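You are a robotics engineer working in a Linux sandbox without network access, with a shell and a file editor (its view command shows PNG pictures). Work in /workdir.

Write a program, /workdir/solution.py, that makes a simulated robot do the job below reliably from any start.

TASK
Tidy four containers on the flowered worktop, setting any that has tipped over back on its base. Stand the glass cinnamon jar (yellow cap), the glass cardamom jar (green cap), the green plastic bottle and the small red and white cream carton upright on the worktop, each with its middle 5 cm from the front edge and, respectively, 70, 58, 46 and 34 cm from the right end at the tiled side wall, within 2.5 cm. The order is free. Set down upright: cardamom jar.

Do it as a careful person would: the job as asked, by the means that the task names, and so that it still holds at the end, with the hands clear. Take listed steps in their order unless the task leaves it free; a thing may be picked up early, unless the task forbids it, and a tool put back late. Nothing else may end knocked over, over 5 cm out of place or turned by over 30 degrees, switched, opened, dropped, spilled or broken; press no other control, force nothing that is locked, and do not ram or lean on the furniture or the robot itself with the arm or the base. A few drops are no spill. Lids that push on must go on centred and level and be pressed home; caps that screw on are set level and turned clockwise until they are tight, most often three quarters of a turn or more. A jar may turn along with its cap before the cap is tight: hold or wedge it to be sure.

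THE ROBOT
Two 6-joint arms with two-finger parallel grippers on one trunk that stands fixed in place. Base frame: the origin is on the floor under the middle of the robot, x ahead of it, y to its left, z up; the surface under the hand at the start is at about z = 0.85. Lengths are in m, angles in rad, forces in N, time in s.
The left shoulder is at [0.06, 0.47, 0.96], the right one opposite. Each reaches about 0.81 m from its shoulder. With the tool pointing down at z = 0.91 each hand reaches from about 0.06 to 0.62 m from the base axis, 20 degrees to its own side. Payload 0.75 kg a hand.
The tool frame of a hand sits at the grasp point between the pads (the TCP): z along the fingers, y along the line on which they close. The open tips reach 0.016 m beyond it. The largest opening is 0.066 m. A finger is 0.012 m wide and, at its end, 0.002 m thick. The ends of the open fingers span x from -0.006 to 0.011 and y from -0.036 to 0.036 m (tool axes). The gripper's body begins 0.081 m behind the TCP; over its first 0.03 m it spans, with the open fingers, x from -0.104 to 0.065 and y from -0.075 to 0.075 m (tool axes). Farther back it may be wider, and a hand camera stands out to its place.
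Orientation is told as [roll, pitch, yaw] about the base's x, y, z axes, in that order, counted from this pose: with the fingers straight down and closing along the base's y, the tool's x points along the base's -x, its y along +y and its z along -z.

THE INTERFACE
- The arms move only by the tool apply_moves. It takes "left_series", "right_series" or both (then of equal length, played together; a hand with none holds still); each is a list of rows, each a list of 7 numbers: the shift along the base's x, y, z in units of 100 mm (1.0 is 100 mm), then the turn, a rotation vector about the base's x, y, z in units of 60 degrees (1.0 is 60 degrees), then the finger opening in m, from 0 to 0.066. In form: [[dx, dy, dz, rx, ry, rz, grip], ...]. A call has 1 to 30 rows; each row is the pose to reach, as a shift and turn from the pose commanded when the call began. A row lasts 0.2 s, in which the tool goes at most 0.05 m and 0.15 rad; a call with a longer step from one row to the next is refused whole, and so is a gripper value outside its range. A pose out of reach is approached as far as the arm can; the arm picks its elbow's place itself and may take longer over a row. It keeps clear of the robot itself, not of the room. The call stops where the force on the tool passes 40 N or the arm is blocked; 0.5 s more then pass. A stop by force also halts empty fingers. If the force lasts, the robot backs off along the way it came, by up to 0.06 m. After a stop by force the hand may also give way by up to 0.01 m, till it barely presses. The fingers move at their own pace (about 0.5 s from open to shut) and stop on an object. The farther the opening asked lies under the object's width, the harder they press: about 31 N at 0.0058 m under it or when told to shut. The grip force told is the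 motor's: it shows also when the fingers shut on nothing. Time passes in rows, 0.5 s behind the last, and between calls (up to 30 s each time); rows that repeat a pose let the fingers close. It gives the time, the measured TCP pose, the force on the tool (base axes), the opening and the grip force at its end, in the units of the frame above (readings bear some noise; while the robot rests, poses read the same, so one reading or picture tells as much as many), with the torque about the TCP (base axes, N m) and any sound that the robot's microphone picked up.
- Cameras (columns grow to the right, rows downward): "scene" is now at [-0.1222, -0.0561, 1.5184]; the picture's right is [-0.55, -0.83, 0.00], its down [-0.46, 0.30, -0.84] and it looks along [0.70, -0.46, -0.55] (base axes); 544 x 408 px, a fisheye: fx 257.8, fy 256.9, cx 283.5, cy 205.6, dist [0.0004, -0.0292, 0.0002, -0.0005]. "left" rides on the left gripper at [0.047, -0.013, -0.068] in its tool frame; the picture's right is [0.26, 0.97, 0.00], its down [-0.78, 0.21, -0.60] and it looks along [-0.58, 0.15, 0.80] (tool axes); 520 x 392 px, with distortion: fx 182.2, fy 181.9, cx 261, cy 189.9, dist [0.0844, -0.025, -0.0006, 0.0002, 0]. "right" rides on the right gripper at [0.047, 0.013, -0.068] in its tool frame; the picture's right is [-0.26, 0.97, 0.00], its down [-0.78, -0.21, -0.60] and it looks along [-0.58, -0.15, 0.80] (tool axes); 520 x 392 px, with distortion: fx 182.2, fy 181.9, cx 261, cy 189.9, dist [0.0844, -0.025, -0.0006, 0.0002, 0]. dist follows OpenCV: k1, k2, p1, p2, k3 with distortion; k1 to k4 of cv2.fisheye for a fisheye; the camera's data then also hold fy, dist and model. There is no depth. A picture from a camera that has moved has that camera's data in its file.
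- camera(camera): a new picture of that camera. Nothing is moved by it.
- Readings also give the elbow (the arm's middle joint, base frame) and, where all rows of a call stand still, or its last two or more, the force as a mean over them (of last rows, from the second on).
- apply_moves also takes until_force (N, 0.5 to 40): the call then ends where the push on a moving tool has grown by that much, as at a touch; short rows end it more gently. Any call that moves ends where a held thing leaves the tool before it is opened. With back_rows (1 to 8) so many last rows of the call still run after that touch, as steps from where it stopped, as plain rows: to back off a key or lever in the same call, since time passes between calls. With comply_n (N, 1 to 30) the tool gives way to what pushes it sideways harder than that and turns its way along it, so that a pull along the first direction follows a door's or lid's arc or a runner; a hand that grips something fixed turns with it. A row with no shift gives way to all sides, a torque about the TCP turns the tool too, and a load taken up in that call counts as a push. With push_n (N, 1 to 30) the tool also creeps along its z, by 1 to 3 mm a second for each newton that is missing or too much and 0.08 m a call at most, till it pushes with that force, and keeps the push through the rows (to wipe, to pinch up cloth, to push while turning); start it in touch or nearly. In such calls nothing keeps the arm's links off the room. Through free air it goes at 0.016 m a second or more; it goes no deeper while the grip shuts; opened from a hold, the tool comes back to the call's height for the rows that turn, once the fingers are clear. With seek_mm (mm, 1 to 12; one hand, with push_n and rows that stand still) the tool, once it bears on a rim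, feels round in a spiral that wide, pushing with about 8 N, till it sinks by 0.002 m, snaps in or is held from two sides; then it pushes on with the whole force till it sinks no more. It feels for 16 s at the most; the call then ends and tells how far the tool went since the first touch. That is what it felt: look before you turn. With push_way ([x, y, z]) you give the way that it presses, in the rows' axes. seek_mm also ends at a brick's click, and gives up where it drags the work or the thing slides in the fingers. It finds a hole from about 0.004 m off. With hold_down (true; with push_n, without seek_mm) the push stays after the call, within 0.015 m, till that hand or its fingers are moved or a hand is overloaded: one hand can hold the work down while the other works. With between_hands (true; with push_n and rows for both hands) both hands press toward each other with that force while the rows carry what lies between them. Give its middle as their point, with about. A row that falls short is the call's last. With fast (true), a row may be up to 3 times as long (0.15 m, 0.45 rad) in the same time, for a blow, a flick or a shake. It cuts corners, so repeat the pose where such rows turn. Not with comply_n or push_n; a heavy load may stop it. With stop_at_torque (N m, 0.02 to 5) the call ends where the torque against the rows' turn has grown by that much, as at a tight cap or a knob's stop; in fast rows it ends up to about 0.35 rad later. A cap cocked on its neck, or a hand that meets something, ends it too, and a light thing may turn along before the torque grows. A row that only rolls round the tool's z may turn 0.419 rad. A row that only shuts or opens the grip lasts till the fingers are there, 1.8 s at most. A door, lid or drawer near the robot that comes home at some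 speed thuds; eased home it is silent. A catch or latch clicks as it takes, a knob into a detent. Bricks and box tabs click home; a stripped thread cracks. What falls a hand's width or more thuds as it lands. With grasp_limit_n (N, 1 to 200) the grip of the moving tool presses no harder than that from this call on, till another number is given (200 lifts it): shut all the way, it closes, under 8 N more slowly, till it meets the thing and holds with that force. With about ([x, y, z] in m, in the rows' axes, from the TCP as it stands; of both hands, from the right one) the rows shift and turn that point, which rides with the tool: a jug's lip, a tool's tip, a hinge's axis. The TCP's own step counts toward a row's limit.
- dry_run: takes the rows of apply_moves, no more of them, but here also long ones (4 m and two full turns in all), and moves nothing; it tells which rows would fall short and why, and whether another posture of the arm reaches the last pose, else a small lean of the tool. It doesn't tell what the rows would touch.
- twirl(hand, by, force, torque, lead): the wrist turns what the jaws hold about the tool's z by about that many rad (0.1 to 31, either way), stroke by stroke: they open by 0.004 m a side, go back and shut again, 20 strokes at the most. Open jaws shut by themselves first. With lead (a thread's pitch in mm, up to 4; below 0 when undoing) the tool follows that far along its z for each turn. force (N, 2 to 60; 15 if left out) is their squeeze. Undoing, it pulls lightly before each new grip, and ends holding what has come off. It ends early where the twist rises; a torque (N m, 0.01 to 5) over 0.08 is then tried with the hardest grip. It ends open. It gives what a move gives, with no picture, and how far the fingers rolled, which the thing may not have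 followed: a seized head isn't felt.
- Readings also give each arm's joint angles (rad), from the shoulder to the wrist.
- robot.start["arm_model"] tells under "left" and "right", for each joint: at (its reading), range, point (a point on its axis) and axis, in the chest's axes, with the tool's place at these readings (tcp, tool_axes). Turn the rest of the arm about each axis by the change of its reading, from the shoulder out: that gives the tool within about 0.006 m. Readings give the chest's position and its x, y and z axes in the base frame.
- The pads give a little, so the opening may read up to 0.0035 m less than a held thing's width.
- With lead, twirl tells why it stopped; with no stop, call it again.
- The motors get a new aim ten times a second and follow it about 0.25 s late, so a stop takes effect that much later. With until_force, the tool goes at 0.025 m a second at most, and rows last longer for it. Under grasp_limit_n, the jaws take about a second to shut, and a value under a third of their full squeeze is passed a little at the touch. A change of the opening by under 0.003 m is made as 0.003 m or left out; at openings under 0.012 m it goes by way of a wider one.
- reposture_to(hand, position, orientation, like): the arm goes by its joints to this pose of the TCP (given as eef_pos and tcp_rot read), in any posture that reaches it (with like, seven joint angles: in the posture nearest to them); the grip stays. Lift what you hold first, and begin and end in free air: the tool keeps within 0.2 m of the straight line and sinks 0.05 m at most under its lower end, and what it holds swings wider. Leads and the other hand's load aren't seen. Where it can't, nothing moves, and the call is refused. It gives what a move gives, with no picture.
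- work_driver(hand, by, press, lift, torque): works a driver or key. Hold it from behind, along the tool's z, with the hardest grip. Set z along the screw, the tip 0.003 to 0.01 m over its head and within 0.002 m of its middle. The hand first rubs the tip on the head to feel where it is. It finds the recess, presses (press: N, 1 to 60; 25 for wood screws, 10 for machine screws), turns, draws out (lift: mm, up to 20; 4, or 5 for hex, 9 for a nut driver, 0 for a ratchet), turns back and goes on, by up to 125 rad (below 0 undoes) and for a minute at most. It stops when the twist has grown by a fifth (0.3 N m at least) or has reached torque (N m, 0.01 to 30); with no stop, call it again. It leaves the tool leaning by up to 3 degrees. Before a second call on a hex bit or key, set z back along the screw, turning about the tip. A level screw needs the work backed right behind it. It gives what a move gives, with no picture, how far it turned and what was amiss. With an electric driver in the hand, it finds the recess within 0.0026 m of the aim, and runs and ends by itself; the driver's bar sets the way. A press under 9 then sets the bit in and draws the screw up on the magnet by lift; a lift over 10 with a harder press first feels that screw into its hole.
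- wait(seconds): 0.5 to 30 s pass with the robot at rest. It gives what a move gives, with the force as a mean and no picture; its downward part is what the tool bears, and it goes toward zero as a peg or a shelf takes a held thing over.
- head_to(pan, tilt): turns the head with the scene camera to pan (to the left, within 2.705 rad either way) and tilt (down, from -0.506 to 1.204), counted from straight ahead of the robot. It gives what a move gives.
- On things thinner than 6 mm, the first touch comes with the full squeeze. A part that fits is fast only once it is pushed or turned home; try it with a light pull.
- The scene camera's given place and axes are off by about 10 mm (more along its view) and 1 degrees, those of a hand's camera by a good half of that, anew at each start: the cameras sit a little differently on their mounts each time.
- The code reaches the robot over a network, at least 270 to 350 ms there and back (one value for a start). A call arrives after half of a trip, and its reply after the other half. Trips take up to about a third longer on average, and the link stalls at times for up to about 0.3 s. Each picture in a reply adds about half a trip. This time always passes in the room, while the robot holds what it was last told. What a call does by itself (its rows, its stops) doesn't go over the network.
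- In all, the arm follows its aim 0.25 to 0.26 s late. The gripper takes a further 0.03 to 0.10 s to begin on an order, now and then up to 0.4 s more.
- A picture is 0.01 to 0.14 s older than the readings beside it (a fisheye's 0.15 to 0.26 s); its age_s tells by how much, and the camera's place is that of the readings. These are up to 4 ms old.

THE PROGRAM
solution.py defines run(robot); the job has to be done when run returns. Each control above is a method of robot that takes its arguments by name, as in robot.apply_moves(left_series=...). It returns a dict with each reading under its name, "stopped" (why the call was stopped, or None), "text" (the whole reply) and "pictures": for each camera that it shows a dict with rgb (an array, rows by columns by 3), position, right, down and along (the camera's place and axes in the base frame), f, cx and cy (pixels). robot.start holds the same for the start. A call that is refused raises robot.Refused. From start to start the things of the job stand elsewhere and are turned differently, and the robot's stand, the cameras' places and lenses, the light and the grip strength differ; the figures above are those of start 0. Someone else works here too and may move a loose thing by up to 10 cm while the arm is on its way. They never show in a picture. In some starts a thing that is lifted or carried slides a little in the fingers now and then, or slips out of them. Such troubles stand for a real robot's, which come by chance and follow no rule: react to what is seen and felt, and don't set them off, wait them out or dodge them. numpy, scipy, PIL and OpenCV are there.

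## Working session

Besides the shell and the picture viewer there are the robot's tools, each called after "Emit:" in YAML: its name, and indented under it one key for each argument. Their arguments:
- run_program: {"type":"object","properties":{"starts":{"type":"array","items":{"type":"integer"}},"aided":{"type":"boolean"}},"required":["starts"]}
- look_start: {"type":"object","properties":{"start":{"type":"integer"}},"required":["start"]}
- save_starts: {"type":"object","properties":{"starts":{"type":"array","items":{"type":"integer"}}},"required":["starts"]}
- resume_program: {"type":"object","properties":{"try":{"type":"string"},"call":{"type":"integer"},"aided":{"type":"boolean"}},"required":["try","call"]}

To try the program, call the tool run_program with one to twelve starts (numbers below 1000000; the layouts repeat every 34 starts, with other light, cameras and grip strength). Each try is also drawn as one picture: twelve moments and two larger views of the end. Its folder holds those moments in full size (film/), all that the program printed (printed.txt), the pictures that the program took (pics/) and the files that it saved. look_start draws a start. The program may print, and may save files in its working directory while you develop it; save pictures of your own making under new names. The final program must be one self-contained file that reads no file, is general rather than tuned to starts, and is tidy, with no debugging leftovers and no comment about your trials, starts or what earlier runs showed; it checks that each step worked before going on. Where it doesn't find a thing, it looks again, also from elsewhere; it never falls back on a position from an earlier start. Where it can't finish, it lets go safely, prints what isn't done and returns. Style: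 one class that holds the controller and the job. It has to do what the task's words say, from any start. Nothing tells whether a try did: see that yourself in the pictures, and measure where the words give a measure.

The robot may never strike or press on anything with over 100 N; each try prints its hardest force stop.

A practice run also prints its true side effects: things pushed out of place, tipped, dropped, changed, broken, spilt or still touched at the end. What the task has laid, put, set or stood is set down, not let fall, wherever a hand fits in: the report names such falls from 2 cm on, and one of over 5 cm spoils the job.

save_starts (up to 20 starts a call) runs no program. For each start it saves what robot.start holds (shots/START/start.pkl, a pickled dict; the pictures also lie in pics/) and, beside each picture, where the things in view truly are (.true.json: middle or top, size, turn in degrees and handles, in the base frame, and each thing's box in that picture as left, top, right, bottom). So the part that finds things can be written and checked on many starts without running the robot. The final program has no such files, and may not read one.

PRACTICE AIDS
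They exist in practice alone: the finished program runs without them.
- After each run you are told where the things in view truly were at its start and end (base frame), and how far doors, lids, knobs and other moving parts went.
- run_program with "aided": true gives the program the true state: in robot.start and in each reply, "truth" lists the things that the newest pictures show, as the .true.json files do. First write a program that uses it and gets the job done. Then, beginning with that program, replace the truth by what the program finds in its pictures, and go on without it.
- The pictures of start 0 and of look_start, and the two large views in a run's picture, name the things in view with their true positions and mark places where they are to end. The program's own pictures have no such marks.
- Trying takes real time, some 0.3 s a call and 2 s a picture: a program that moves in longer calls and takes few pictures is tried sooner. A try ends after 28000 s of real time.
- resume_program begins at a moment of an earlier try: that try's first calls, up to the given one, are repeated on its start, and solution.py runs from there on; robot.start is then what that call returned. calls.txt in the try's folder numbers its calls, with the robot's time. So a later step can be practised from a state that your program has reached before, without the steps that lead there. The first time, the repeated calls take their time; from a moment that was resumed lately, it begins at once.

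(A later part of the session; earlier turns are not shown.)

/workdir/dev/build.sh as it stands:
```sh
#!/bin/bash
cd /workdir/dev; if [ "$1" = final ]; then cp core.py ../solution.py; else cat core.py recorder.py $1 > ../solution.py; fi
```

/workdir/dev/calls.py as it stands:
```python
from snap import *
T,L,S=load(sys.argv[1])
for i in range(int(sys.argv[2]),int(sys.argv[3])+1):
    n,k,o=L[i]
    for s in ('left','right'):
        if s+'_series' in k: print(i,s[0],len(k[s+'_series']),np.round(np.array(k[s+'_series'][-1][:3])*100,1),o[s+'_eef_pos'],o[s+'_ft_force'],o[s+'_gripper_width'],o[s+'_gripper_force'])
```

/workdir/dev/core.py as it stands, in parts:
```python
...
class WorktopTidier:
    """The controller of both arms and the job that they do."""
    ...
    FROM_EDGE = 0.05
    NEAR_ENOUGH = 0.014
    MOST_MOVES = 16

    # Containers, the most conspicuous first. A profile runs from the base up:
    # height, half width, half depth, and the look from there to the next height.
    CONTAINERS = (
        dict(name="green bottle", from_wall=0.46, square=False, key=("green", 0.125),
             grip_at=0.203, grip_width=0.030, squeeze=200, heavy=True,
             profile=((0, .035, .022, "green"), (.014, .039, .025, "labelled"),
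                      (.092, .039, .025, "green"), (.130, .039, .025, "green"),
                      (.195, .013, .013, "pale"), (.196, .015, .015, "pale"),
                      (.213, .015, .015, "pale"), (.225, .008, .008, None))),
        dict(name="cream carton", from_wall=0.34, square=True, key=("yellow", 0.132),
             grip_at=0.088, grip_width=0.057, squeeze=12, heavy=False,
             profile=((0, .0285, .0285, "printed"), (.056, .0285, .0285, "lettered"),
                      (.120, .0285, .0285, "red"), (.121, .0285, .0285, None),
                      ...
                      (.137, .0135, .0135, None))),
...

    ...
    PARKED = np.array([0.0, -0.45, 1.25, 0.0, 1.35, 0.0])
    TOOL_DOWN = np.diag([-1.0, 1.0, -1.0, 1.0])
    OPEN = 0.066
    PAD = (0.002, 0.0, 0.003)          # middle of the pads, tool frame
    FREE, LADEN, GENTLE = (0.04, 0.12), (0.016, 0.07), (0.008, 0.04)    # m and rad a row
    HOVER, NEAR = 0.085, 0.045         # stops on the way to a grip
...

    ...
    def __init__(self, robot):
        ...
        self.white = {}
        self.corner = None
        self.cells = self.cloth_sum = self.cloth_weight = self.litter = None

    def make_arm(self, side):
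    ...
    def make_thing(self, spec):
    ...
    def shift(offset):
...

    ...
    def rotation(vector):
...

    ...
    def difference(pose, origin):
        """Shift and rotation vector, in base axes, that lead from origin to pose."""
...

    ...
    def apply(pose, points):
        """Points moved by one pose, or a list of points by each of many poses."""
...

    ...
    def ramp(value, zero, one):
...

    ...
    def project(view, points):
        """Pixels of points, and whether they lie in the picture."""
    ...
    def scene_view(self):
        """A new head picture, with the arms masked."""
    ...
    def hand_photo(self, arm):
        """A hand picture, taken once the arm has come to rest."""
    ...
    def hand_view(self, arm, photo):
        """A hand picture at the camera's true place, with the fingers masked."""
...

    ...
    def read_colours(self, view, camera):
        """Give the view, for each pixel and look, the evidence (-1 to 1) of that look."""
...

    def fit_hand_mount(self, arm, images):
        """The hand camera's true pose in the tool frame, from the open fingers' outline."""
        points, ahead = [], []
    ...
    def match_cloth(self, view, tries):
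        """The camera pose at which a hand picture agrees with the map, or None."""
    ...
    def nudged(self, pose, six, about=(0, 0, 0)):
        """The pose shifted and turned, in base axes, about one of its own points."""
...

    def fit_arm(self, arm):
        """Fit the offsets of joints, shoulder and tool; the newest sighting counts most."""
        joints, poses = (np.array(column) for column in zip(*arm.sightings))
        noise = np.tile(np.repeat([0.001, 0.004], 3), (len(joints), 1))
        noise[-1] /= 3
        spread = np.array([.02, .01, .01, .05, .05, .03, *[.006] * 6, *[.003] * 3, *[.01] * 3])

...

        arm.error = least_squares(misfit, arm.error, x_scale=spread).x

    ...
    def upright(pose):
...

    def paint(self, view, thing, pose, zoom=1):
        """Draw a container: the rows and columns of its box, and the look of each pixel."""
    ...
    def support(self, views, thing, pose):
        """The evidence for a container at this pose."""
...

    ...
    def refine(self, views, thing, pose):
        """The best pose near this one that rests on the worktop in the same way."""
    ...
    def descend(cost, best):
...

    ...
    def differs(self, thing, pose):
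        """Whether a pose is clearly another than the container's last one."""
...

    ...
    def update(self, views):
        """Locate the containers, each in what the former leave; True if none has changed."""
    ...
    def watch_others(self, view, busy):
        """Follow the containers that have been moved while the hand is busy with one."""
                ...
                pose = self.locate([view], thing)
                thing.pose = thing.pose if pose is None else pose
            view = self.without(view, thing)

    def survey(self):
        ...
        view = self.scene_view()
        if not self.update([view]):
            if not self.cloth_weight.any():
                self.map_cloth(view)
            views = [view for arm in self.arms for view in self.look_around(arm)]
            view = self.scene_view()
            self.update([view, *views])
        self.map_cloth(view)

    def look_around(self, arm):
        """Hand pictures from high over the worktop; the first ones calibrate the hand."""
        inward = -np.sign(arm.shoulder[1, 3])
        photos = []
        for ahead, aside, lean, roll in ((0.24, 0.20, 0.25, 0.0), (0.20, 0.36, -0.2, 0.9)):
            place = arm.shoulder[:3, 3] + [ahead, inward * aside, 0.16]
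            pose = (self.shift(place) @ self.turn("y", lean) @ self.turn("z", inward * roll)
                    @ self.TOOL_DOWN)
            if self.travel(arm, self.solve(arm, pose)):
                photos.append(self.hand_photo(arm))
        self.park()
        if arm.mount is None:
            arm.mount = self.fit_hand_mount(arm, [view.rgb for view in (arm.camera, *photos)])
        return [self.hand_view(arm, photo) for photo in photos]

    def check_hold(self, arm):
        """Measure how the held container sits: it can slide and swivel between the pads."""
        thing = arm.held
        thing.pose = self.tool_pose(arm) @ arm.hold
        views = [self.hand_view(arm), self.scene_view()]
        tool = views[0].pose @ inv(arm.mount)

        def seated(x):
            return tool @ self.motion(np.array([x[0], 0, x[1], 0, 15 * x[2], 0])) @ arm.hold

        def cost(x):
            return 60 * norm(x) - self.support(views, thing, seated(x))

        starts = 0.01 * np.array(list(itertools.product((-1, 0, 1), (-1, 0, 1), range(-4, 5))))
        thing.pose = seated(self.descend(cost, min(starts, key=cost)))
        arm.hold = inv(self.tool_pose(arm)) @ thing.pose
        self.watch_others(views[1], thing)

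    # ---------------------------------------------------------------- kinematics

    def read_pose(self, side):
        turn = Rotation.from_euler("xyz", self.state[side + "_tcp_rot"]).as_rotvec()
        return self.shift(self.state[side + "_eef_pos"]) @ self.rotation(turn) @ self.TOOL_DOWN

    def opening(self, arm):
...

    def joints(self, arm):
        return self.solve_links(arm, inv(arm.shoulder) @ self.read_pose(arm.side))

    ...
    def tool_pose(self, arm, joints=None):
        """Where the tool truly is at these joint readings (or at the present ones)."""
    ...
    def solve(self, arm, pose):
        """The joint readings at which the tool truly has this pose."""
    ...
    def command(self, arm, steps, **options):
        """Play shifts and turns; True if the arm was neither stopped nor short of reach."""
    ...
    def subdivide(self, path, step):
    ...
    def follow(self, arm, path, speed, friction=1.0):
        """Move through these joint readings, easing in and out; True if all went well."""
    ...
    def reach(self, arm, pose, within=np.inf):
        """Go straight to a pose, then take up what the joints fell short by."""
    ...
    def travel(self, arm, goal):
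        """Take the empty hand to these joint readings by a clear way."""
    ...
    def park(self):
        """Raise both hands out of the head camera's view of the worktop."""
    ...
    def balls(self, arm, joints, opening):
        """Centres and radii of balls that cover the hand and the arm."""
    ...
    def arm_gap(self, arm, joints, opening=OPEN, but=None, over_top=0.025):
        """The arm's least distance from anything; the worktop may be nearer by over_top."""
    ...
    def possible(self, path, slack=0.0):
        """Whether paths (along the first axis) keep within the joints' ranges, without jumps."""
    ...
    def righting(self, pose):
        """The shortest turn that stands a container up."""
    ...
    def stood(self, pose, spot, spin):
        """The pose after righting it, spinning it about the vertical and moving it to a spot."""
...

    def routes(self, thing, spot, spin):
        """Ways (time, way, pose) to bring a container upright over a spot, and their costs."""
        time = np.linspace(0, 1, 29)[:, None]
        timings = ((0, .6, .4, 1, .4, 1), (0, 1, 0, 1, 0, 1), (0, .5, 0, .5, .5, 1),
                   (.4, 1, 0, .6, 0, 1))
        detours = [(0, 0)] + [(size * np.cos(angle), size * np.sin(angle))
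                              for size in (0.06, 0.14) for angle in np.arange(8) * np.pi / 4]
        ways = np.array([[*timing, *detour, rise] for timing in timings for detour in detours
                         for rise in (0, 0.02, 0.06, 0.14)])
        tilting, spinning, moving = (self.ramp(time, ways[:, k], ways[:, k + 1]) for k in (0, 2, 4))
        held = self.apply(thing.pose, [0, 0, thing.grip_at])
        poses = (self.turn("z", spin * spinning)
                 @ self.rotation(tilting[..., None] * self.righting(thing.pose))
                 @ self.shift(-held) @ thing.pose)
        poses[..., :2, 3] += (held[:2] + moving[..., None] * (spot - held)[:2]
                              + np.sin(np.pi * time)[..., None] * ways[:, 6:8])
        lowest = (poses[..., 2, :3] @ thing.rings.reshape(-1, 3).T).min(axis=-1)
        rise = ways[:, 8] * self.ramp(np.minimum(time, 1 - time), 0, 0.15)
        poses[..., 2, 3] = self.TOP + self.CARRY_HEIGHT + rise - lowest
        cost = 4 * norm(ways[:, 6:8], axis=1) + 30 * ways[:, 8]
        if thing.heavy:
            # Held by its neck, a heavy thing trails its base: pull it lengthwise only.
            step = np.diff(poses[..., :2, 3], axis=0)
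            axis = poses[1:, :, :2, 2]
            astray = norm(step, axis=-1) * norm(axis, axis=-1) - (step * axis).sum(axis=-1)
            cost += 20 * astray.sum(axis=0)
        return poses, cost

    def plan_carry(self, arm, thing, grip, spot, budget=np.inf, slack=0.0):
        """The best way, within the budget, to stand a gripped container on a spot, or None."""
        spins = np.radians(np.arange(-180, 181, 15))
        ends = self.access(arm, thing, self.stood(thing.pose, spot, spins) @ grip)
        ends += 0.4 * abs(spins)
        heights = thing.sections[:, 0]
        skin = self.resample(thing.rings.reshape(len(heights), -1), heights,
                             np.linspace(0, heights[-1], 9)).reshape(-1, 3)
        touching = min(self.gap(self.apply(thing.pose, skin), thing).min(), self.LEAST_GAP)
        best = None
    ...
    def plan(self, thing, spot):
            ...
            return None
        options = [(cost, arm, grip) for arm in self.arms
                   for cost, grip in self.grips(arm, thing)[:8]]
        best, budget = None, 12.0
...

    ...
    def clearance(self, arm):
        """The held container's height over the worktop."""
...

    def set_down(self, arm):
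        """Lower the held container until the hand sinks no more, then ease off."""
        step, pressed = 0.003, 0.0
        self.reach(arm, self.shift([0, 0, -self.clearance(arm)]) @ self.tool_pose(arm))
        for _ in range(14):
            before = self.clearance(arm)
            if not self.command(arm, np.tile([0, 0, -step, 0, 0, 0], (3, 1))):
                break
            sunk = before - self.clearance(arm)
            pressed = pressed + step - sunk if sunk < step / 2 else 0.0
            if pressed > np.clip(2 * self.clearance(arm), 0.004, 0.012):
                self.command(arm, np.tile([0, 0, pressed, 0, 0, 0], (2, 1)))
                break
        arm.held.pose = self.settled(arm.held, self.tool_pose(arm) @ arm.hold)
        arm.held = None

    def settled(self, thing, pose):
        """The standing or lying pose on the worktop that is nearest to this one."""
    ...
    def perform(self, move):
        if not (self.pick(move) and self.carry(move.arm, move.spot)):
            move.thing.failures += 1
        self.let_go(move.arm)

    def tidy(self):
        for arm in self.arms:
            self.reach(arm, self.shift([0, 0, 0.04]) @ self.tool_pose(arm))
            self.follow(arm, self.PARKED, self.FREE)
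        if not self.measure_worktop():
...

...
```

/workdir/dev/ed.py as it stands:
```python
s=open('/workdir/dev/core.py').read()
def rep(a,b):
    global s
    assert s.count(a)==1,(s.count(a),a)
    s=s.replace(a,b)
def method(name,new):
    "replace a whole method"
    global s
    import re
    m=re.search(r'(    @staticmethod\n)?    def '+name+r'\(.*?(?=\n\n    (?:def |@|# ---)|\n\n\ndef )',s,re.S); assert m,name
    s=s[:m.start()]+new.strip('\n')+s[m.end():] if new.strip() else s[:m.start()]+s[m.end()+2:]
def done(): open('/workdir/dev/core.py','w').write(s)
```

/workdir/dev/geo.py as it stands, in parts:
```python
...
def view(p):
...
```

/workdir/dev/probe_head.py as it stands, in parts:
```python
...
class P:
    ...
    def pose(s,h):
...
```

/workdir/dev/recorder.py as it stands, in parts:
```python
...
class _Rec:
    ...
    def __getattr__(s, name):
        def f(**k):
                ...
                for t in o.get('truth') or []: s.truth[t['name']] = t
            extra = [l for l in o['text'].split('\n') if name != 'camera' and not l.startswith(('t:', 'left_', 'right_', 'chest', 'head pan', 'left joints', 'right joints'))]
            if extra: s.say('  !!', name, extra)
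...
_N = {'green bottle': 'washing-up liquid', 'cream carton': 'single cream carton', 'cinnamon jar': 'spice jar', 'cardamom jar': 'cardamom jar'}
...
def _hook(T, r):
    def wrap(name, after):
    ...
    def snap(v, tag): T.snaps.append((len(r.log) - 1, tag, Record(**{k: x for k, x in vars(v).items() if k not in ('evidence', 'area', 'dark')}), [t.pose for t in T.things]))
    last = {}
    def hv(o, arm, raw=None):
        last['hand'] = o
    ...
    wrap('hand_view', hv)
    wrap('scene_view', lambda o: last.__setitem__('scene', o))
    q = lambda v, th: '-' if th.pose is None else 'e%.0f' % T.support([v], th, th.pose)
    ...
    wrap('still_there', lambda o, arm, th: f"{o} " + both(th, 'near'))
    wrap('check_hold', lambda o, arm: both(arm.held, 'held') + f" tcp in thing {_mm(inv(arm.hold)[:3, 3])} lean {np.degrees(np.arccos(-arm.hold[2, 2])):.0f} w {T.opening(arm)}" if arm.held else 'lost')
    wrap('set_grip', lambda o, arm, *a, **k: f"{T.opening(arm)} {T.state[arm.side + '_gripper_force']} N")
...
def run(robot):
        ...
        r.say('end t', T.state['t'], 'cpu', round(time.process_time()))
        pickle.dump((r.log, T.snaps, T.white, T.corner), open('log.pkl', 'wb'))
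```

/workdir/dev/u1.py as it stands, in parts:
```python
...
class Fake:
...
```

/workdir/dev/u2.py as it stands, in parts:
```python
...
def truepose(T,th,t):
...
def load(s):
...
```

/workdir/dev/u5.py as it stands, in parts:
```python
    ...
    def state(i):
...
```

```bash
cd /workdir/dev; cat > u8.py <<'E'
from snap import *
from u2 import truepose
exec(open('recorder.py').read())
D=[]
for run in ('007_start34','007_start20','007_start11','007_start7'):
    T,L,S=load(run)
    for n,tag,v,poses in S:
        if tag=='look':
            tr={t['name']:t for m in range(n+1) if L[m][2]['pictures'] for t in L[m][2].get('truth') or []}
            T.read_colours(v,'right' if v.pose[1,3]<0 else 'left'); v.evidence=v.evidence.astype(np.float16)
            P=[truepose(T,th,tr[_N[th.name]]) for th in T.things]
            D.append((v,[T.refine([v],th,p) if T.support([v],th,p)>(10 if th.heavy else 4) else None for th,p in zip(T.things,P)]))
def score(k,profile):
    th=T.make_thing({**T.CONTAINERS[k],'profile':profile}); return sum(float(v.evidence[T.paint(v,th,P[k])].astype(float).sum()) for v,P in D if P[k] is not None)
f=lambda x:((0,.035,.022,"green"),(.014,x[0],x[1],"labelled"),(x[8],x[0],x[1],"green"),(.12,x[0],x[1],"green"),(.145,x[2],x[3],"green"),(.17,x[4],x[5],"green"),(x[7],x[6],x[6],"pale"),(.196,.015,.015,"pale"),(.213,.015,.015,"pale"),(.225,.008,.008,None))
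x0=np.array([.039,.025,.033,.022,.023,.0176,.013,.195,.092]); print(score(0,f(x0)),sum(P[0] is not None for v,P in D))
for it in range(4):
    for i in range(len(x0)):
        c=[x0+d*np.eye(len(x0))[i] for d in (-.002,-.001,-.0005,0,.0005,.001,.002)]; x0=max(c,key=lambda x:score(0,f(x)))
print(x0,score(0,f(x0)))
E
python3 u8.py
```

```text
1318.2707568407059 26
[0.0375 0.0235 0.032  0.023  0.0195 0.0176 0.0095 0.1945 0.1   ] 1372.341439127922
```

```bash
cd /workdir/dev; python3 - <<'E'
from ed import *
method('look_around','''
    def look_around(self, arm):
        """Hand pictures from high over the worktop; the first ones calibrate the hand."""
        inward = -np.sign(arm.shoulder[1, 3])
        photos = []
        for ahead, aside, up, lean, roll in self.LOOKOUTS:
            places = [[ahead, inward * aside, up + extra] for extra in (0, 0.05, 0.1, 0.15)]
            choices = self.solve(arm, arm.shoulder @ self.shift(places) @ self.turn("y", lean)
                                 @ self.turn("z", inward * roll) @ self.TOOL_DOWN)
            clear = self.possible(choices[None]) & (self.arm_gap(arm, choices) > 0.045)
            if clear.any() and self.travel(arm, choices[clear][0]):
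                photos.append(self.hand_photo(arm))
        self.park()
        if not self.calibrated(arm):
            self.calibrate_hand(arm, photos)
        return [self.hand_view(arm, photo) for photo in photos if self.calibrated(arm)]
''')
rep('''    def fit_hand_mount(self, arm, images):
''','''    @staticmethod
    def calibrated(arm):
        return len(arm.sightings) >= 2

    def calibrate_hand(self, arm, photos):
        """Learn where the hand truly is from where its camera sees the cloth."""
        arm.mount = self.fit_hand_mount(arm, [view.rgb for view in (arm.camera, *photos)])
        for photo in photos:
            pose = self.match_cloth(self.hand_view(arm, photo), tries=3 if arm.sightings else 16)
            if pose is not None:
                arm.sightings.append((photo.joints, pose @ inv(arm.mount)))
                self.fit_arm(arm)

    def fit_hand_mount(self, arm, images):
''')
rep('''        """Fit the offsets of joints, shoulder and tool; the newest sighting counts most."""
''','''        """Fit the offsets of joints, shoulder and tool to the sightings."""
''')
rep('''        noise = np.tile(np.repeat([0.001, 0.004], 3), (len(joints), 1))
        noise[-1] /= 3
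''','''        noise = np.repeat([0.001, 0.004], 3)
''')
rep("least_squares(misfit, arm.error, x_scale=spread).x",'least_squares(misfit, arm.error, x_scale=spread, loss="soft_l1", f_scale=2).x')
rep('''    TOOL_DOWN = np.diag''','''    # Where a hand looks from: ahead of, inward of and above its shoulder; lean and roll.
    LOOKOUTS = ((.24, .20, .16, .25, 0.0), (.31, .22, .11, -.1, -.8), (.22, .37, .05, .1, -.2),
                (.20, .36, .16, -.2, .9))
    TOOL_DOWN = np.diag''')
rep("grip_at=0.203","grip_at=0.202")
rep("squeeze=12","squeeze=15")
rep("(0.016, 0.07)","(0.012, 0.06)")
rep('''        self.corner = None
''','''        self.corner = None
        self.in_doubt = True
''')
rep('''        if not self.update([view]):
''','''        if not self.update([view]) or self.in_doubt:
''')
rep('''            self.update([view, *views])
''','''            self.update([view, *views])
            self.in_doubt = not all(map(self.calibrated, self.arms))
''')
rep('''                thing.pose = thing.pose if pose is None else pose
''','''                if pose is not None and self.differs(thing, pose):
                    thing.pose, self.in_doubt = pose, True
''')
method('check_hold','''
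    def check_hold(self, arm):
        """Measure how the held container sits; it slides and swivels along the pads most easily."""
        thing = arm.held
        hand, scene = self.hand_view(arm, self.hand_photo(arm)), self.scene_view()
        tool = hand.pose @ inv(arm.mount)
        stiffness = np.array([200, 600, 200, 900, 400, 900])
        nearness = (0.14 / max(hand.pose[2, 3] - self.TOP, 0.14)) ** 2

        def seated(x):
            return tool @ self.nudged(arm.hold, x * np.repeat([1, 15], 3), (0, 0, thing.grip_at))

        def cost(x):
            return (norm(stiffness * x) - nearness * self.support([hand], thing, seated(x))
                    - 2 * self.support([scene], thing, seated(x)))

        starts = 0.01 * np.array(list(itertools.product(range(-2, 3), [0], range(-1, 3),
                                                        [0], range(-4, 5), [0])))
        fits = [self.descend(cost, start) for start in [np.zeros(6), *sorted(starts, key=cost)[:3]]]
        thing.pose = seated(self.descend(cost, min(fits, key=cost)))
        arm.hold = inv(tool) @ thing.pose
        self.watch_others(scene, thing)
''')
rep("views = [self.hand_view(arm), self.scene_view()]","views = [self.hand_view(arm, self.hand_photo(arm)), self.scene_view()]")
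rep('''        options = [(cost, arm, grip) for arm in self.arms
''','''        options = [(cost, arm, grip) for arm in filter(self.calibrated, self.arms)
''')
method('routes','''
    def routes(self, thing, spot, spin):
        """Ways (time, way, pose) to bring a container upright over a spot, and their costs."""
        time = np.linspace(0, 1, 29)[:, None]
        timings = ((0, .6, .4, 1, .5, 1), (0, 1, 0, 1, 0, 1), (0, .5, 0, .5, .5, 1),
                   (.4, 1, 0, .6, 0, 1))
        detours = [(0, 0)] + [(size * np.cos(angle), size * np.sin(angle))
                              for size in (0.06, 0.14) for angle in np.arange(8) * np.pi / 4]
        pivots = (0,) if self.upright(thing.pose) else (0.3 * thing.grip_at, thing.grip_at)
        ways = np.array([[*timing, *detour, rise, pivot] for timing, detour, rise, pivot
                         in itertools.product(timings, detours, (0, 0.02, 0.06, 0.14), pivots)])
        tilting, spinning, moving = (self.ramp(time, ways[:, k], ways[:, k + 1]) for k in (0, 2, 4))
        detour, rise = ways[:, 6:8], ways[:, 8]
        pivot = self.apply(thing.pose, np.outer(ways[:, 9], [0, 0, 1]))
        poses = (self.turn("z", spin * spinning)
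                 @ self.rotation(tilting[..., None] * self.righting(thing.pose))
                 @ self.shift(-pivot) @ thing.pose)
        poses[..., :2, 3] += (pivot[:, :2] + moving[..., None] * (spot - pivot)[:, :2]
                              + np.sin(np.pi * time)[..., None] * detour)
        lowest = (poses[..., 2, :3] @ thing.rings.reshape(-1, 3).T).min(axis=-1)
        poses[..., 2, 3] = (self.TOP + self.CARRY_HEIGHT - lowest
                            + rise * self.ramp(np.minimum(time, 1 - time), 0, 0.15))

        # Should it slip while it leans, it must not topple over the edge.
        axis = poses[..., :3, 2] * [1, 1, 0]
        lean = norm(axis, axis=-1)
        landing = poses[..., :3, 3] + axis / (lean[..., None] + 1e-9) * (thing.middle[2] + 0.02)
        risk = (self.ramp(self.apply(inv(self.corner), landing)[..., 0], 0.06, 0)
                * self.ramp(lean, 0.15, 0.35))
        cost = 4 * norm(detour, axis=1) + 30 * rise + 4 * risk.mean(axis=0)
        if thing.heavy:
            # Held by its neck, a heavy thing trails its base: pull it lengthwise only.
            step = np.diff(poses[..., :3, 3], axis=0) * [1, 1, 0]
            astray = norm(step, axis=-1) * lean[1:] - (step * axis[1:]).sum(axis=-1)
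            cost += 12 * astray.sum(axis=0)
        return poses, cost
''')
method('carry','''
    def replan_carry(self, arm, spot):
        """A way on for the held container; if none stands it quite upright, one that nearly does."""
        thing, tool = arm.held, self.tool_pose(arm)
        pose = tool @ arm.hold
        turn = self.righting(pose)
        for tilt in (0, 0.15, 0.3):
            allowed = np.append(np.zeros(3), turn * min(tilt / (norm(turn) + 1e-9), 1))
            thing.pose = self.nudged(pose, allowed)
            way = self.plan_carry(arm, thing, inv(thing.pose) @ tool, spot, slack=0.03)
            if way:
                return Record(path=way.path, tilt=tilt)
        return None

    def carry(self, arm, spot):
        """Bring the held container upright over the spot; True once it is seen to be so."""
        thing = arm.held
        for _ in range(4):
            way = self.replan_carry(arm, spot)
            if way is None:
                return False
            self.follow(arm, way.path, self.LADEN)
            if self.opening(arm) < 0.008:
                thing.pose, arm.held = self.settled(thing, self.tool_pose(arm) @ arm.hold), None
                return False
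            self.check_hold(arm)
            if (norm(self.righting(thing.pose)) < way.tilt + 0.1
                    and norm((thing.pose[:3, 3] - spot)[:2]) < 0.025):
                above = self.stood(thing.pose, spot + [0, 0, 0.008], 0.0)
                return way.tilt > 0 or self.reach(arm, above @ inv(arm.hold), within=0.003)
        return False
''')
method('set_down','''
    def set_down(self, arm):
        """Lower the held container until the worktop is felt to bear it, then ease off."""
        down = np.tile([0, 0, -0.0025, 0, 0, 0], (3, 1))
        self.reach(arm, self.shift([0, 0, -self.clearance(arm)]) @ self.tool_pose(arm))
        least = min(self.upward_force(arm), 10)
        for _ in range(10):
            height, force = self.clearance(arm), self.upward_force(arm)
            least = min(least, force)
            if height < -0.009 or force - least > 6 + 1000 * np.clip(height, 0, 0.01):
                self.command(arm, -down)
                break
            if not self.command(arm, down):
                break
        arm.held.pose = self.settled(arm.held, self.tool_pose(arm) @ arm.hold)
        arm.held = None
''')
rep('''    def joints(self, arm):
''','''    def upward_force(self, arm):
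        return self.state[arm.side + "_ft_force"][2]

    def joints(self, arm):
''')
rep('''            move.thing.failures += 1
''','''            move.thing.failures += 1
            self.in_doubt = True
''')
rep('''            self.reach(arm, self.shift([0, 0, 0.04]) @ self.tool_pose(arm))
''','')
done()
r=open('recorder.py').read()
a=r.index("    def hv(o, arm"); b=r.index("    wrap('scene_view'")
r=r[:a]+'''    ags = []
    wrap('align', lambda o, *a: ag.__setitem__(0, o[1]))
    wrap('match_cloth', lambda o, v, **k: ags.append(round(float(ag[0]), 2)))
    wrap('hand_view', lambda o, *a: last.__setitem__('hand', o))
    wrap('look_around', lambda o, arm: ([snap(v, 'look') for v in o], None if len(o) == 4 else f'{arm.side} only {len(o)}')[1])
    def cal(o, arm, photos):
        d = abs(np.array([T.difference(T.tool_pose(arm, q), p) for q, p in arm.sightings] or [np.zeros(6)])); m = f"{arm.side} {ags} resid {d[:, :3].max() * 1e3:.1f} mm {d[:, 3:].max() * 1e3:.0f} mrad"; ags.clear(); return m
    wrap('calibrate_hand', cal)
    cl = []
    wrap('clearance', lambda o, arm: cl.append(f"{o * 1e3:.0f}:{T.upward_force(arm):.0f}"))
    wrap('set_down', lambda o, arm: (' '.join(cl), cl.clear())[0])
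    wrap('replan_carry', lambda o, *a: 'NONE' if o is None else f'tilt {o.tilt}' if o.tilt else None)
'''+r[b:]
r=r.replace("'head pan',","'head pan', 'stops so far',").replace("T.white, T.corner)","T.white, T.corner, [(a.mount, a.error) for a in T.arms], T.litter)")
open('recorder.py','w').write(r)
E
cat > u9.py <<'E'
from u1 import *
import glob
for f in sorted(glob.glob('../shots/*/start.pkl'),key=lambda f:int(f.split('/')[2])):
    T=WorktopTidier(Fake(pickle.load(open(f,'rb')))); out=[]
    for a in T.arms:
        p=T.subdivide(np.array([T.joints(a),T.PARKED]),.03); c,r=T.balls(a,p,.066); low=(c[...,2]-r)[:,:38].min(1)
        out.append('%.3f %.3f x%.2f y%.2f e%.2f'%(low[0],low.min(),(c[...,0]+r).max(),(c[...,1]-r).min(),p[0,2]))
    if int(f.split('/')[2])%4==0: print(f.split('/')[2],out)
E
python3 u9.py; ./build.sh
```

```text
0 ['1.093 1.093 x0.45 y-0.54 e1.24', '1.068 1.068 x0.46 y-0.01 e0.69']
4 ['1.163 1.163 x0.42 y-0.55 e1.15', '1.141 1.141 x0.41 y0.39 e1.39']
8 ['1.070 1.070 x0.45 y-0.54 e1.47', '1.066 1.066 x0.51 y0.39 e1.38']
12 ['1.071 1.071 x0.47 y-0.54 e1.28', '1.067 1.067 x0.51 y0.40 e1.38']
16 ['1.134 1.134 x0.43 y-0.55 e1.18', '1.068 1.068 x0.48 y-0.06 e0.19']
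20 ['1.070 1.070 x0.47 y-0.55 e1.20', '1.068 1.068 x0.46 y-0.01 e0.74']
24 ['1.147 1.147 x0.40 y-0.55 e1.26', '1.068 1.068 x0.47 y-0.04 e0.48']
28 ['1.134 1.134 x0.42 y-0.54 e1.03', '1.068 1.068 x0.46 y-0.03 e0.57']
32 ['1.151 1.151 x0.42 y-0.55 e1.21', '1.069 1.069 x0.47 y-0.04 e0.40']
68 ['1.104 1.104 x0.42 y-0.54 e1.38', '1.068 1.068 x0.46 y-0.03 e0.58']
```

Emit:
run_program:
  starts: [34,20,11,68]
  aided: true

```text
start 34: the program ran to its end; ended at 344 s after 153 calls; force stops 0; side effects: none; picture: runs/008_start34/film.png
truly, at the start (base frame, m): spice jar middle [0.361, 0.102, 0.872], turned -90.0 degrees; front worktop top [0.345, 0.3, 0.85], turned -90.0 degrees; cardamom jar middle [0.36, -0.052, 0.872], turned -90.0 degrees; washing-up liquid middle [0.366, -0.183, 0.875], turned -97.0 degrees; single cream carton middle [0.351, -0.282, 0.878], turned -118.0 degrees; lid middle [0.294, -0.253, 0.877], turned -118.0 degrees; lid middle [0.317, 0.102, 0.872], turned -90.0 degrees; lid middle [0.315, -0.052, 0.872], turned -90.0 degrees; pitted date middle [0.44, 0.13, 0.858], turned 0.0 degrees; pitted date middle [0.44, -0.04, 0.858], turned 0.0 degrees; pitted date middle [0.521, -0.24, 0.858], turned 4.0 degrees; blender cord middle [0.598, -0.232, 0.863]; blender speed dial middle [0.517, 0.271, 0.89], turned to 0.0 degrees (shut 0.0, open 100.0); blender jar middle [0.587, 0.32, 1.068], turned -90.0 degrees; microwave power dial middle [0.723, -0.301, 1.034], turned to 180.0 degrees (shut 0.0, open 180.0); blender lid middle [0.588, 0.319, 1.17], turned -90.0 degrees
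truly, at the end (base frame, m): spice jar middle [0.266, 0.079, 0.9], turned -151.0 degrees; front worktop top [0.345, 0.3, 0.85], turned -90.0 degrees; cardamom jar middle [0.27, -0.04, 0.9], turned -152.0 degrees; washing-up liquid middle [0.269, -0.161, 0.963], turned -132.0 degrees; single cream carton middle [0.272, -0.28, 0.916], turned -148.0 degrees; blender lid middle [0.588, 0.319, 1.17], turned -90.0 degrees; lid shutter middle [0.604, 0.324, 1.181], slid to 0.0 (shut 0.0, open 0.014); lid middle [0.272, -0.28, 0.981], turned -148.0 degrees; blender plug middle [0.58, -0.608, 1.02], turned -180.0 degrees; blender jar middle [0.587, 0.32, 1.068], turned -90.0 degrees
truly, parts that move: blender speed dial turns from 0 (shut) to 100 (open) degrees: 0 at the start, 0 to 0 on the way, 0 at the end; microwave power dial turns from 0 (shut) to 180 (open) degrees: 180 at the start, 180 to 180 on the way, 180 at the end; lid shutter slides from 0 (shut) to 14 (open) mm: 0 at the start, 0 to 0 on the way, 0 at the end; microwave timer dial turns from 0 (shut) to 300 (open) degrees: 0 at the start, 0 to 0 on the way, 0 at the end; right cupboard door turns from 0 (shut) to 108 (open) degrees: 0 at the start, 0 to 0 on the way, 0 at the end; microwave door turns from 0 (shut) to 100 (open) degrees: 0 at the start, 0 to 0 on the way, 0 at the end; narrow cupboard door turns from 0 (shut) to 108 (open) degrees: 0 at the start, 0 to 0 on the way, 0 at the end
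Done: the green bottle stands 0.2 cm from its place.
Done: the cream carton stands 0.2 cm from its place.
Done: the cinnamon jar stands 0.3 cm from its place.
Done: the cardamom jar stands 0.1 cm from its place.

start 20: the program ran to its end; ended at 413 s after 185 calls; force stops 0; side effects: none; picture: runs/008_start20/film.png
truly, at the start (base frame, m): spice jar middle [0.411, 0.102, 0.872], turned -90.0 degrees; front worktop top [0.395, 0.3, 0.85], turned -90.0 degrees; cardamom jar middle [0.41, -0.052, 0.872], turned -90.0 degrees; washing-up liquid middle [0.421, -0.234, 0.875], turned -83.0 degrees; single cream carton middle [0.481, -0.306, 0.916], turned 118.0 degrees; lid middle [0.481, -0.306, 0.981], turned 118.0 degrees; lid middle [0.367, 0.102, 0.872], turned -90.0 degrees; lid middle [0.365, -0.052, 0.872], turned -90.0 degrees; pitted date middle [0.49, 0.13, 0.858], turned 0.0 degrees; pitted date middle [0.572, -0.24, 0.858], turned 0.0 degrees; pitted date middle [0.49, -0.04, 0.858], turned 0.0 degrees; blender cord middle [0.648, -0.232, 0.863]; blender speed dial middle [0.567, 0.271, 0.89], turned to 0.0 degrees (shut 0.0, open 100.0); microwave power dial middle [0.773, -0.301, 1.034], turned to 180.0 degrees (shut 0.0, open 180.0); blender jar middle [0.637, 0.32, 1.068], turned -90.0 degrees
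truly, at the end (base frame, m): spice jar middle [0.321, 0.087, 0.9], turned -134.0 degrees; front worktop top [0.395, 0.3, 0.85], turned -90.0 degrees; cardamom jar middle [0.322, -0.036, 0.9], turned -151.0 degrees; washing-up liquid middle [0.319, -0.155, 0.963], turned -136.0 degrees; single cream carton middle [0.323, -0.276, 0.916], turned 119.0 degrees; lid middle [0.323, -0.276, 0.981], turned 119.0 degrees; blender lid middle [0.638, 0.319, 1.17], turned -90.0 degrees; lid shutter middle [0.654, 0.324, 1.181], slid to 0.0 (shut 0.0, open 0.014)
truly, parts that move: blender speed dial turns from 0 (shut) to 100 (open) degrees: 0 at the start, 0 to 0 on the way, 0 at the end; microwave power dial turns from 0 (shut) to 180 (open) degrees: 180 at the start, 180 to 180 on the way, 180 at the end; lid shutter slides from 0 (shut) to 14 (open) mm: 0 at the start, 0 to 0 on the way, 0 at the end; microwave timer dial turns from 0 (shut) to 300 (open) degrees: 0 at the start, 0 to 0 on the way, 0 at the end; right cupboard door turns from 0 (shut) to 108 (open) degrees: 0 at the start, 0 to 0 on the way, 0 at the end; microwave door turns from 0 (shut) to 100 (open) degrees: 0 at the start, 0 to 0 on the way, 0 at the end
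Done: the green bottle stands 0.3 cm from its place.
Done: the cream carton stands 0.4 cm from its place.
Done: the cinnamon jar stands 0.6 cm from its place.
Done: the cardamom jar stands 0.3 cm from its place.

start 11: the program ran to its end; ended at 340 s after 155 calls; force stops 0; side effects: none; picture: runs/008_start11/film.png
truly, at the start (base frame, m): spice jar middle [0.411, 0.052, 0.872], turned -90.0 degrees; front worktop top [0.395, 0.25, 0.85], turned -90.0 degrees; cardamom jar middle [0.41, -0.102, 0.872], turned -90.0 degrees; washing-up liquid middle [0.428, -0.291, 0.875], turned -90.0 degrees; single cream carton middle [0.496, -0.396, 0.916], turned 113.0 degrees; lid middle [0.496, -0.396, 0.981], turned 113.0 degrees; plastic milk jug middle [0.611, 0.555, 0.925], turned 120.0 degrees; lid middle [0.365, -0.102, 0.872], turned -90.0 degrees; blender lid middle [0.638, 0.268, 1.17], turned -90.0 degrees; blender jar middle [0.638, 0.269, 1.068], turned -90.0 degrees; lid shutter middle [0.654, 0.274, 1.181], slid to 0.0 (shut 0.0, open 0.014); tall glass middle [0.59, 0.68, 0.918], turned -90.0 degrees; pitted date middle [0.571, -0.29, 0.858], turned 0.0 degrees; blender base middle [0.638, 0.269, 0.919], turned -90.0 degrees; blender speed dial middle [0.567, 0.221, 0.89], turned to 0.0 degrees (shut 0.0, open 100.0); lid middle [0.367, 0.052, 0.872], turned -90.0 degrees
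truly, at the end (base frame, m): spice jar middle [0.319, 0.033, 0.9], turned -120.0 degrees; front worktop top [0.395, 0.25, 0.85], turned -90.0 degrees; cardamom jar middle [0.322, -0.091, 0.9], turned -151.0 degrees; washing-up liquid middle [0.315, -0.208, 0.963], turned -139.0 degrees; single cream carton middle [0.319, -0.329, 0.916], turned 113.0 degrees; lid middle [0.319, -0.329, 0.981], turned 113.0 degrees; blender lid middle [0.638, 0.268, 1.17], turned -90.0 degrees; lid shutter middle [0.654, 0.274, 1.181], slid to 0.0 (shut 0.0, open 0.014)
truly, parts that move: lid shutter slides from 0 (shut) to 14 (open) mm: 0 at the start, 0 to 0 on the way, 0 at the end; blender speed dial turns from 0 (shut) to 100 (open) degrees: 0 at the start, 0 to 0 on the way, 0 at the end; microwave power dial turns from 0 (shut) to 180 (open) degrees: 180 at the start, 180 to 180 on the way, 180 at the end; microwave timer dial turns from 0 (shut) to 300 (open) degrees: 0 at the start, 0 to 0 on the way, 0 at the end; right cupboard door turns from 0 (shut) to 108 (open) degrees: 0 at the start, 0 to 0 on the way, 0 at the end; microwave door turns from 0 (shut) to 100 (open) degrees: 0 at the start, 0 to 0 on the way, 0 at the end; narrow cupboard door turns from 0 (shut) to 108 (open) degrees: 0 at the start, 0 to 0 on the way, 0 at the end
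Done: the green bottle stands 0.5 cm from its place.
Done: the cream carton stands 0.2 cm from its place.
Done: the cinnamon jar stands 0.2 cm from its place.
Done: the cardamom jar stands 0.4 cm from its place.

start 68: the program ran to its end; ended at 481 s after 214 calls; force stops 0; side effects: none; picture: runs/008_start68/film.png
truly, at the start (base frame, m): spice jar middle [0.361, 0.102, 0.872], turned -90.0 degrees; front worktop top [0.345, 0.3, 0.85], turned -90.0 degrees; cardamom jar middle [0.36, -0.052, 0.872], turned -90.0 degrees; washing-up liquid middle [0.366, -0.188, 0.875], turned -88.0 degrees; single cream carton middle [0.35, -0.293, 0.878], turned -132.0 degrees; lid middle [0.317, 0.102, 0.872], turned -90.0 degrees; lid middle [0.315, -0.052, 0.872], turned -90.0 degrees; lid middle [0.302, -0.25, 0.877], turned -132.0 degrees; pitted date middle [0.44, -0.04, 0.858], turned 0.0 degrees; pitted date middle [0.44, 0.13, 0.858], turned 0.0 degrees; pitted date middle [0.521, -0.24, 0.858], turned 4.0 degrees; blender speed dial middle [0.517, 0.271, 0.89], turned to 0.0 degrees (shut 0.0, open 100.0); blender cord middle [0.598, -0.232, 0.863]; blender jar middle [0.588, 0.319, 1.068], turned -90.0 degrees; blender lid middle [0.588, 0.318, 1.17], turned -90.0 degrees; microwave power dial middle [0.723, -0.301, 1.034], turned to 180.0 degrees (shut 0.0, open 180.0)
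truly, at the end (base frame, m): spice jar middle [0.274, 0.086, 0.9], turned -162.0 degrees; front worktop top [0.345, 0.3, 0.85], turned -90.0 degrees; cardamom jar middle [0.272, -0.038, 0.9], turned -156.0 degrees; washing-up liquid middle [0.269, -0.155, 0.963], turned -137.0 degrees; single cream carton middle [0.27, -0.276, 0.916], turned -147.0 degrees; blender lid middle [0.588, 0.318, 1.17], turned -90.0 degrees; lid shutter middle [0.604, 0.324, 1.181], slid to 0.0 (shut 0.0, open 0.014); lid middle [0.27, -0.276, 0.981], turned -147.0 degrees; blender plug middle [0.58, -0.608, 1.02], turned 180.0 degrees; blender jar middle [0.588, 0.319, 1.068], turned -90.0 degrees
truly, parts that move: blender speed dial turns from 0 (shut) to 100 (open) degrees: 0 at the start, 0 to 0 on the way, 0 at the end; microwave power dial turns from 0 (shut) to 180 (open) degrees: 180 at the start, 180 to 180 on the way, 180 at the end; lid shutter slides from 0 (shut) to 14 (open) mm: 0 at the start, 0 to 0 on the way, 0 at the end; microwave timer dial turns from 0 (shut) to 300 (open) degrees: 0 at the start, 0 to 0 on the way, 0 at the end; right cupboard door turns from 0 (shut) to 108 (open) degrees: 0 at the start, 0 to 0 on the way, 0 at the end; microwave door turns from 0 (shut) to 100 (open) degrees: 0 at the start, 0 to 0 on the way, 0 at the end; left cupboard door turns from 0 (shut) to 108 (open) degrees: 0 at the start, 0 to 0 on the way, 0 at the end; narrow cupboard door turns from 0 (shut) to 108 (open) degrees: 0 at the start, 0 to 0 on the way, 0 at the end
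Done: the green bottle stands 0.4 cm from its place.
Done: the cream carton stands 0.3 cm from its place.
Done: the cinnamon jar stands 0.3 cm from its place.
Done: the cardamom jar stands 0.2 cm from its place.
```

```bash
cd /workdir; cp dev/core.py dev/core_v1.py; cat > tr.sh <<'E'
#!/bin/bash
# brief trace
for d in "$@"; do echo "== $d"; grep -v -e "still_there True" -e "set_grip" -e "next_move none" /workdir/runs/$d/trace.txt | sed -E 's/ spot \[[^]]*\]//; s/ t=[0-9.]+//; s/tcp in thing/at/; s/, /,/g' | awk '/survey/ && ++n==1 {next} {print}' | cut -c1-230; done
E
chmod +x tr.sh; ./tr.sh 008_start{34,20,11,68}
```

```text
== 008_start34
[12] measure_worktop True [221,-618] 2 mount [2,-6,15,0,-1,12] cpu 3
[27] calibrate_hand right [0.96,0.94,0.96,0.91] resid 0.5 mm 3 mrad 
[40] calibrate_hand left [0.97,0.93,0.95,0.95] resid 0.5 mm 2 mrad 
[41] next_move cinnamon jar left cost 0.25 lean 45 
[60] check_hold cinnamon [268,83,903] y-76 t1 (err [2,1,-1] y75 t3) e146 e8 at [0,5,62] lean 45 w 0.0409 
[66] set_down 8:-9 0:2 -0:4 -1:8 -1:12 
[70] survey cinnamon [266,80,900] y-76 t0 (err [0,1,0] y75 t0) e8 
[70] next_move cardamom jar right cost 0.36 lean 45 
[89] check_hold cardamom [271,-39,910] y-120 t1 (err [1,1,-1] y31 t1) e144 e7 at [0,1,57] lean 45 w 0.0406 
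[95] set_down 10:-4 1:3 0:5 0:9 0:11 
[99] survey cardamom [269,-39,900] y-1 t0 (err [-1,1,0] y-29 t0) e6 
[99] next_move green bottle right cost 0.57 lean 45 
[117] check_hold green [269,-160,964] y-128 t2 (err [-1,1,0] y3 t1) e169 e24 at [0,-1,207] lean 45 w 0.0301 
[124] set_down 7:-6 5:-2 3:1 -0:1 -0:4 -1:10 
[128] survey green [268,-160,962] y46 t0 (err [-1,1,0] y-2 t0) e24 
[128] next_move cream carton right cost 1.92 lean 75 
[144] check_hold cream [268,-279,924] y-147 t2 (err [-2,4,-1] y1 t1) e103 e10 at [0,5,87] lean 76 w 0.0536 
[149] set_down 10:-0 1:6 0:10 -0:14 
[153] survey cream [271,-280,916] y-143 t0 (err [-1,0,0] y5 t0) e11 
[153] end t 343.5 cpu 25
== 008_start20
[12] measure_worktop True [272,-619] 2 mount [19,1,-2,-2,-2,-6] cpu 3
[26] calibrate_hand right [0.94,0.92,0.93,0.92] resid 0.9 mm 4 mrad 
[39] calibrate_hand left [0.95,0.93,0.93,0.9] resid 1.1 mm 3 mrad 
[40] next_move cinnamon jar left cost 0.42 lean 45 
[57] check_hold cinnamon [318,81,906] y-60 t2 (err [-1,-5,1] y75 t1) e30 e6 at [0,4,62] lean 46 w 0.041 
[63] set_down 10:-1 1:6 1:8 1:10 1:14 
[67] survey cinnamon [321,87,900] y1 t0 (err [0,0,0] y-45 t0) e6 
[67] next_move cardamom jar right cost 0.70 lean 45 
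[83] check_hold cardamom [318,-42,907] y-120 t1 (err [-2,-1,-3] y31 t2) e116 e5 at [-1,2,56] lean 45 w 0.0407 
[90] set_down 8:-9 1:1 -0:4 -1:5 -3:6 -3:9 
[94] survey cardamom [322,-37,900] y-121 t0 (err [0,-1,0] y30 t0) e6 
[94] next_move green bottle right cost 2.26 lean 45 cpu 8
[104] still_there False green [420,-232,875] y-84 t90 (err [-11,-56,0] y3 t90) e-44 e-17 
[104] pick FAILED 
[134] survey green [432,-176,875] y-87 t90 (err [1,0,0] y0 t90) e17 cpu 8
[134] next_move green bottle right cost 1.02 lean 40 
[152] check_hold green [316,-154,964] y-131 t4 (err [0,0,0] y5 t6) e161 e28 at [0,0,207] lean 36 w 0.03 
[156] set_down 7:-12 0:-2 1:6 
[160] survey green [320,-156,962] y42 t0 (err [1,-1,0] y-2 t0) e21 
[160] next_move cream carton right cost 0.17 lean 0 
[175] check_hold cream [319,-277,925] y32 t1 (err [-1,-1,-1] y3 t1) e104 e5 at [0,-3,90] lean 0 w 0.054 
[181] set_down 8:-4 3:4 1:4 -1:8 -2:11 
[185] survey cream [322,-276,916] y29 t0 (err [-1,0,0] y0 t0) e7 
[185] end t 412.2 cpu 40
== 008_start11
[12] measure_worktop True [271,-669] 0 mount [1,0,11,-2,-10,14] cpu 3
[26] calibrate_hand right [0.94,0.92,0.93,0.93] resid 1.4 mm 4 mrad 
[39] calibrate_hand left [0.96,0.92,0.93,0.94] resid 2.1 mm 5 mrad 
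[40] next_move cinnamon jar left cost 1.35 lean 45 
[59] check_hold cinnamon [319,30,911] y-45 t1 (err [1,-2,1] y76 t1) e25 e7 at [0,2,62] lean 45 w 0.0409 
[65] set_down 7:-0 1:6 1:8 1:11 1:12 
[69] survey cinnamon [321,33,900] y-0 t0 (err [2,0,0] y-60 t0) e6 
[69] next_move cardamom jar right cost 0.41 lean 45 
[87] check_hold cardamom [317,-89,902] y-119 t1 (err [1,-1,-2] y32 t1) e120 e6 at [0,6,62] lean 44 w 0.042 
[94] set_down 8:-10 2:5 -1:5 -1:4 -1:7 -1:10 
[98] survey cardamom [324,-91,900] y31 t0 (err [2,0,0] y2 t0) e6 
[98] next_move green bottle right cost 0.74 lean 45 
[116] check_hold green [314,-204,966] y-136 t7 (err [3,-1,-4] y4 t7) e-2 e29 at [0,2,206] lean 38 w 0.0301 
[120] check_hold green [321,-209,977] y-135 t0 (err [4,-1,-4] y4 t0) e-1 e25 at [0,2,206] lean 38 w 0.0301 
[125] set_down 8:2 -0:2 -3:2 -3:12 
[129] survey green [316,-207,962] y-143 t0 (err [1,1,0] y-4 t0) e23 
[129] next_move cream carton right cost 0.17 lean 0 
[145] check_hold cream [321,-329,925] y24 t1 (err [1,-1,-1] y1 t1) e160 e6 at [0,0,93] lean 1 w 0.0536 
[151] set_down 9:-2 3:4 1:4 -2:9 -3:18 
[155] survey cream [319,-327,916] y27 t0 (err [0,2,0] y4 t0) e7 
[155] end t 339.1 cpu 27
== 008_start68
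[12] measure_worktop True [223,-618] 0 mount [-1,4,4,7,16,-1] cpu 3
[27] calibrate_hand right [0.95,0.94,0.96,0.92] resid 0.6 mm 3 mrad 
[40] calibrate_hand left [0.96,0.93,0.95,0.94] resid 0.9 mm 4 mrad 
[41] next_move cinnamon jar left cost 0.44 lean 45 
[53]   !! apply_moves ['stopped in row 20 (left hand): the held thing left the tool; the commanded pose is now the measured one']
[53] carry FAILED 
[85] survey cinnamon [302,251,871] y-89 t90 (err [-1,-3,-1] y178 t90) e4 cpu 7
[85] next_move cinnamon jar left cost 0.70 lean 45 
[102] check_hold cinnamon [270,79,909] y-42 t1 (err [0,-4,1] y-60 t1) e23 e7 at [0,4,63] lean 46 w 0.0421 
[109] set_down 7:3 1:6 1:8 0:9 0:10 -0:16 
[113] survey cinnamon [275,85,900] y-42 t0 (err [1,-1,0] y-60 t0) e7 
[113] next_move cardamom jar right cost 1.29 lean 40 
[130] check_hold cardamom [274,-38,907] y-121 t1 (err [1,1,-2] y32 t0) e130 e7 at [-1,1,59] lean 40 w 0.041 
[136] set_down 8:-5 2:2 0:3 -1:5 -1:10 
[140] survey cardamom [273,-40,900] y-1 t0 (err [1,-2,0] y-25 t0) e6 
[140] next_move green bottle right cost 1.46 lean 45 
[156] check_hold green [273,-160,965] y-132 t1 (err [2,-1,-1] y5 t2) e-5 e23 at [0,2,204] lean 44 w 0.03 
[161] set_down 7:-3 0:-1 -0:2 -1:8 
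[175] look_around right only 3 
[189] survey green [270,-155,962] y40 t0 (err [1,0,0] y-3 t0) e21 cpu 6
[189] next_move cream carton right cost 0.88 lean 75 
[205] check_hold cream [272,-278,921] y-146 t1 (err [2,0,-2] y-0 t2) e109 e9 at [0,3,90] lean 76 w 0.053 
[210] set_down 8:-11 2:2 -0:3 -0:8 
[214] survey cream [270,-277,916] y-141 t0 (err [0,-1,0] y6 t0) e10 
[214] end t 480.4 cpu 38
```

```bash
cd /workdir/dev; python3 calls.py 008_start68 50 56; python3 snap.py 008_start68 102h 85s 205h 008_start20 57h 008_start11 59h 008_start34 144s; python3 - <<'E'
from snap import *
for run,N in (('008_start68',102),('008_start20',57),('008_start11',59),('008_start34',60)):
  T,L,S=load(run)
  for n,tag,v,poses in S:
    if n==N and not v.fisheye:
        u=T.project(v,T.apply(poses[2],[0,0,.103]))[0].round().astype(int); c=v.rgb[u[1]-20:u[1]+20,u[0]-20:u[0]+20].mean((0,1)); col=np.log(c/T.white['left']+.03)
        print(c.round(),T.white['left'],np.round([col[0]-col[1],col[:2].mean()-col[2],np.exp(col.max())],2))
E
```

```text
51 l 11 [ 20.9  -1.4 -38.1] [0.3629, 0.1152, 0.8748] [-2.1, 1.2, 3.9] 0.0659 0.1
52 l 4 [0. 0. 0.] [0.3629, 0.1153, 0.8746] [-2.2, -0.1, 5.3] 0.041 32.9
53 l 24 [-25.9  30.   53.7] [0.3367, 0.1459, 0.9256] [-1.3, 1.8, -0.2] 0.0 25.7
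54 l 4 [0. 0. 0.] [0.3366, 0.1456, 0.9254] [5.1, -5.6, 3.1] 0.0655 0.0
55 l 18 [  5.9   2.1 102.4] [0.3423, 0.1451, 1.0149] [-0.7, -0.1, -7.9] 0.0655 0.0
56 l 18 [-37.5 324.9 305. ] [0.308, 0.4704, 1.3366] [5.7, -3.4, 14.0] 0.0655 0.1
[70. 61. 24.] [171. 186. 184.] [0.2  0.9  0.44]
[78. 62. 16.] [203. 207. 190.] [0.22 1.19 0.41]
[77. 59. 13.] [160. 160. 141.] [0.24 1.28 0.51]
[101.  83.  29.] [167. 177. 175.] [0.25 1.07 0.64]
```

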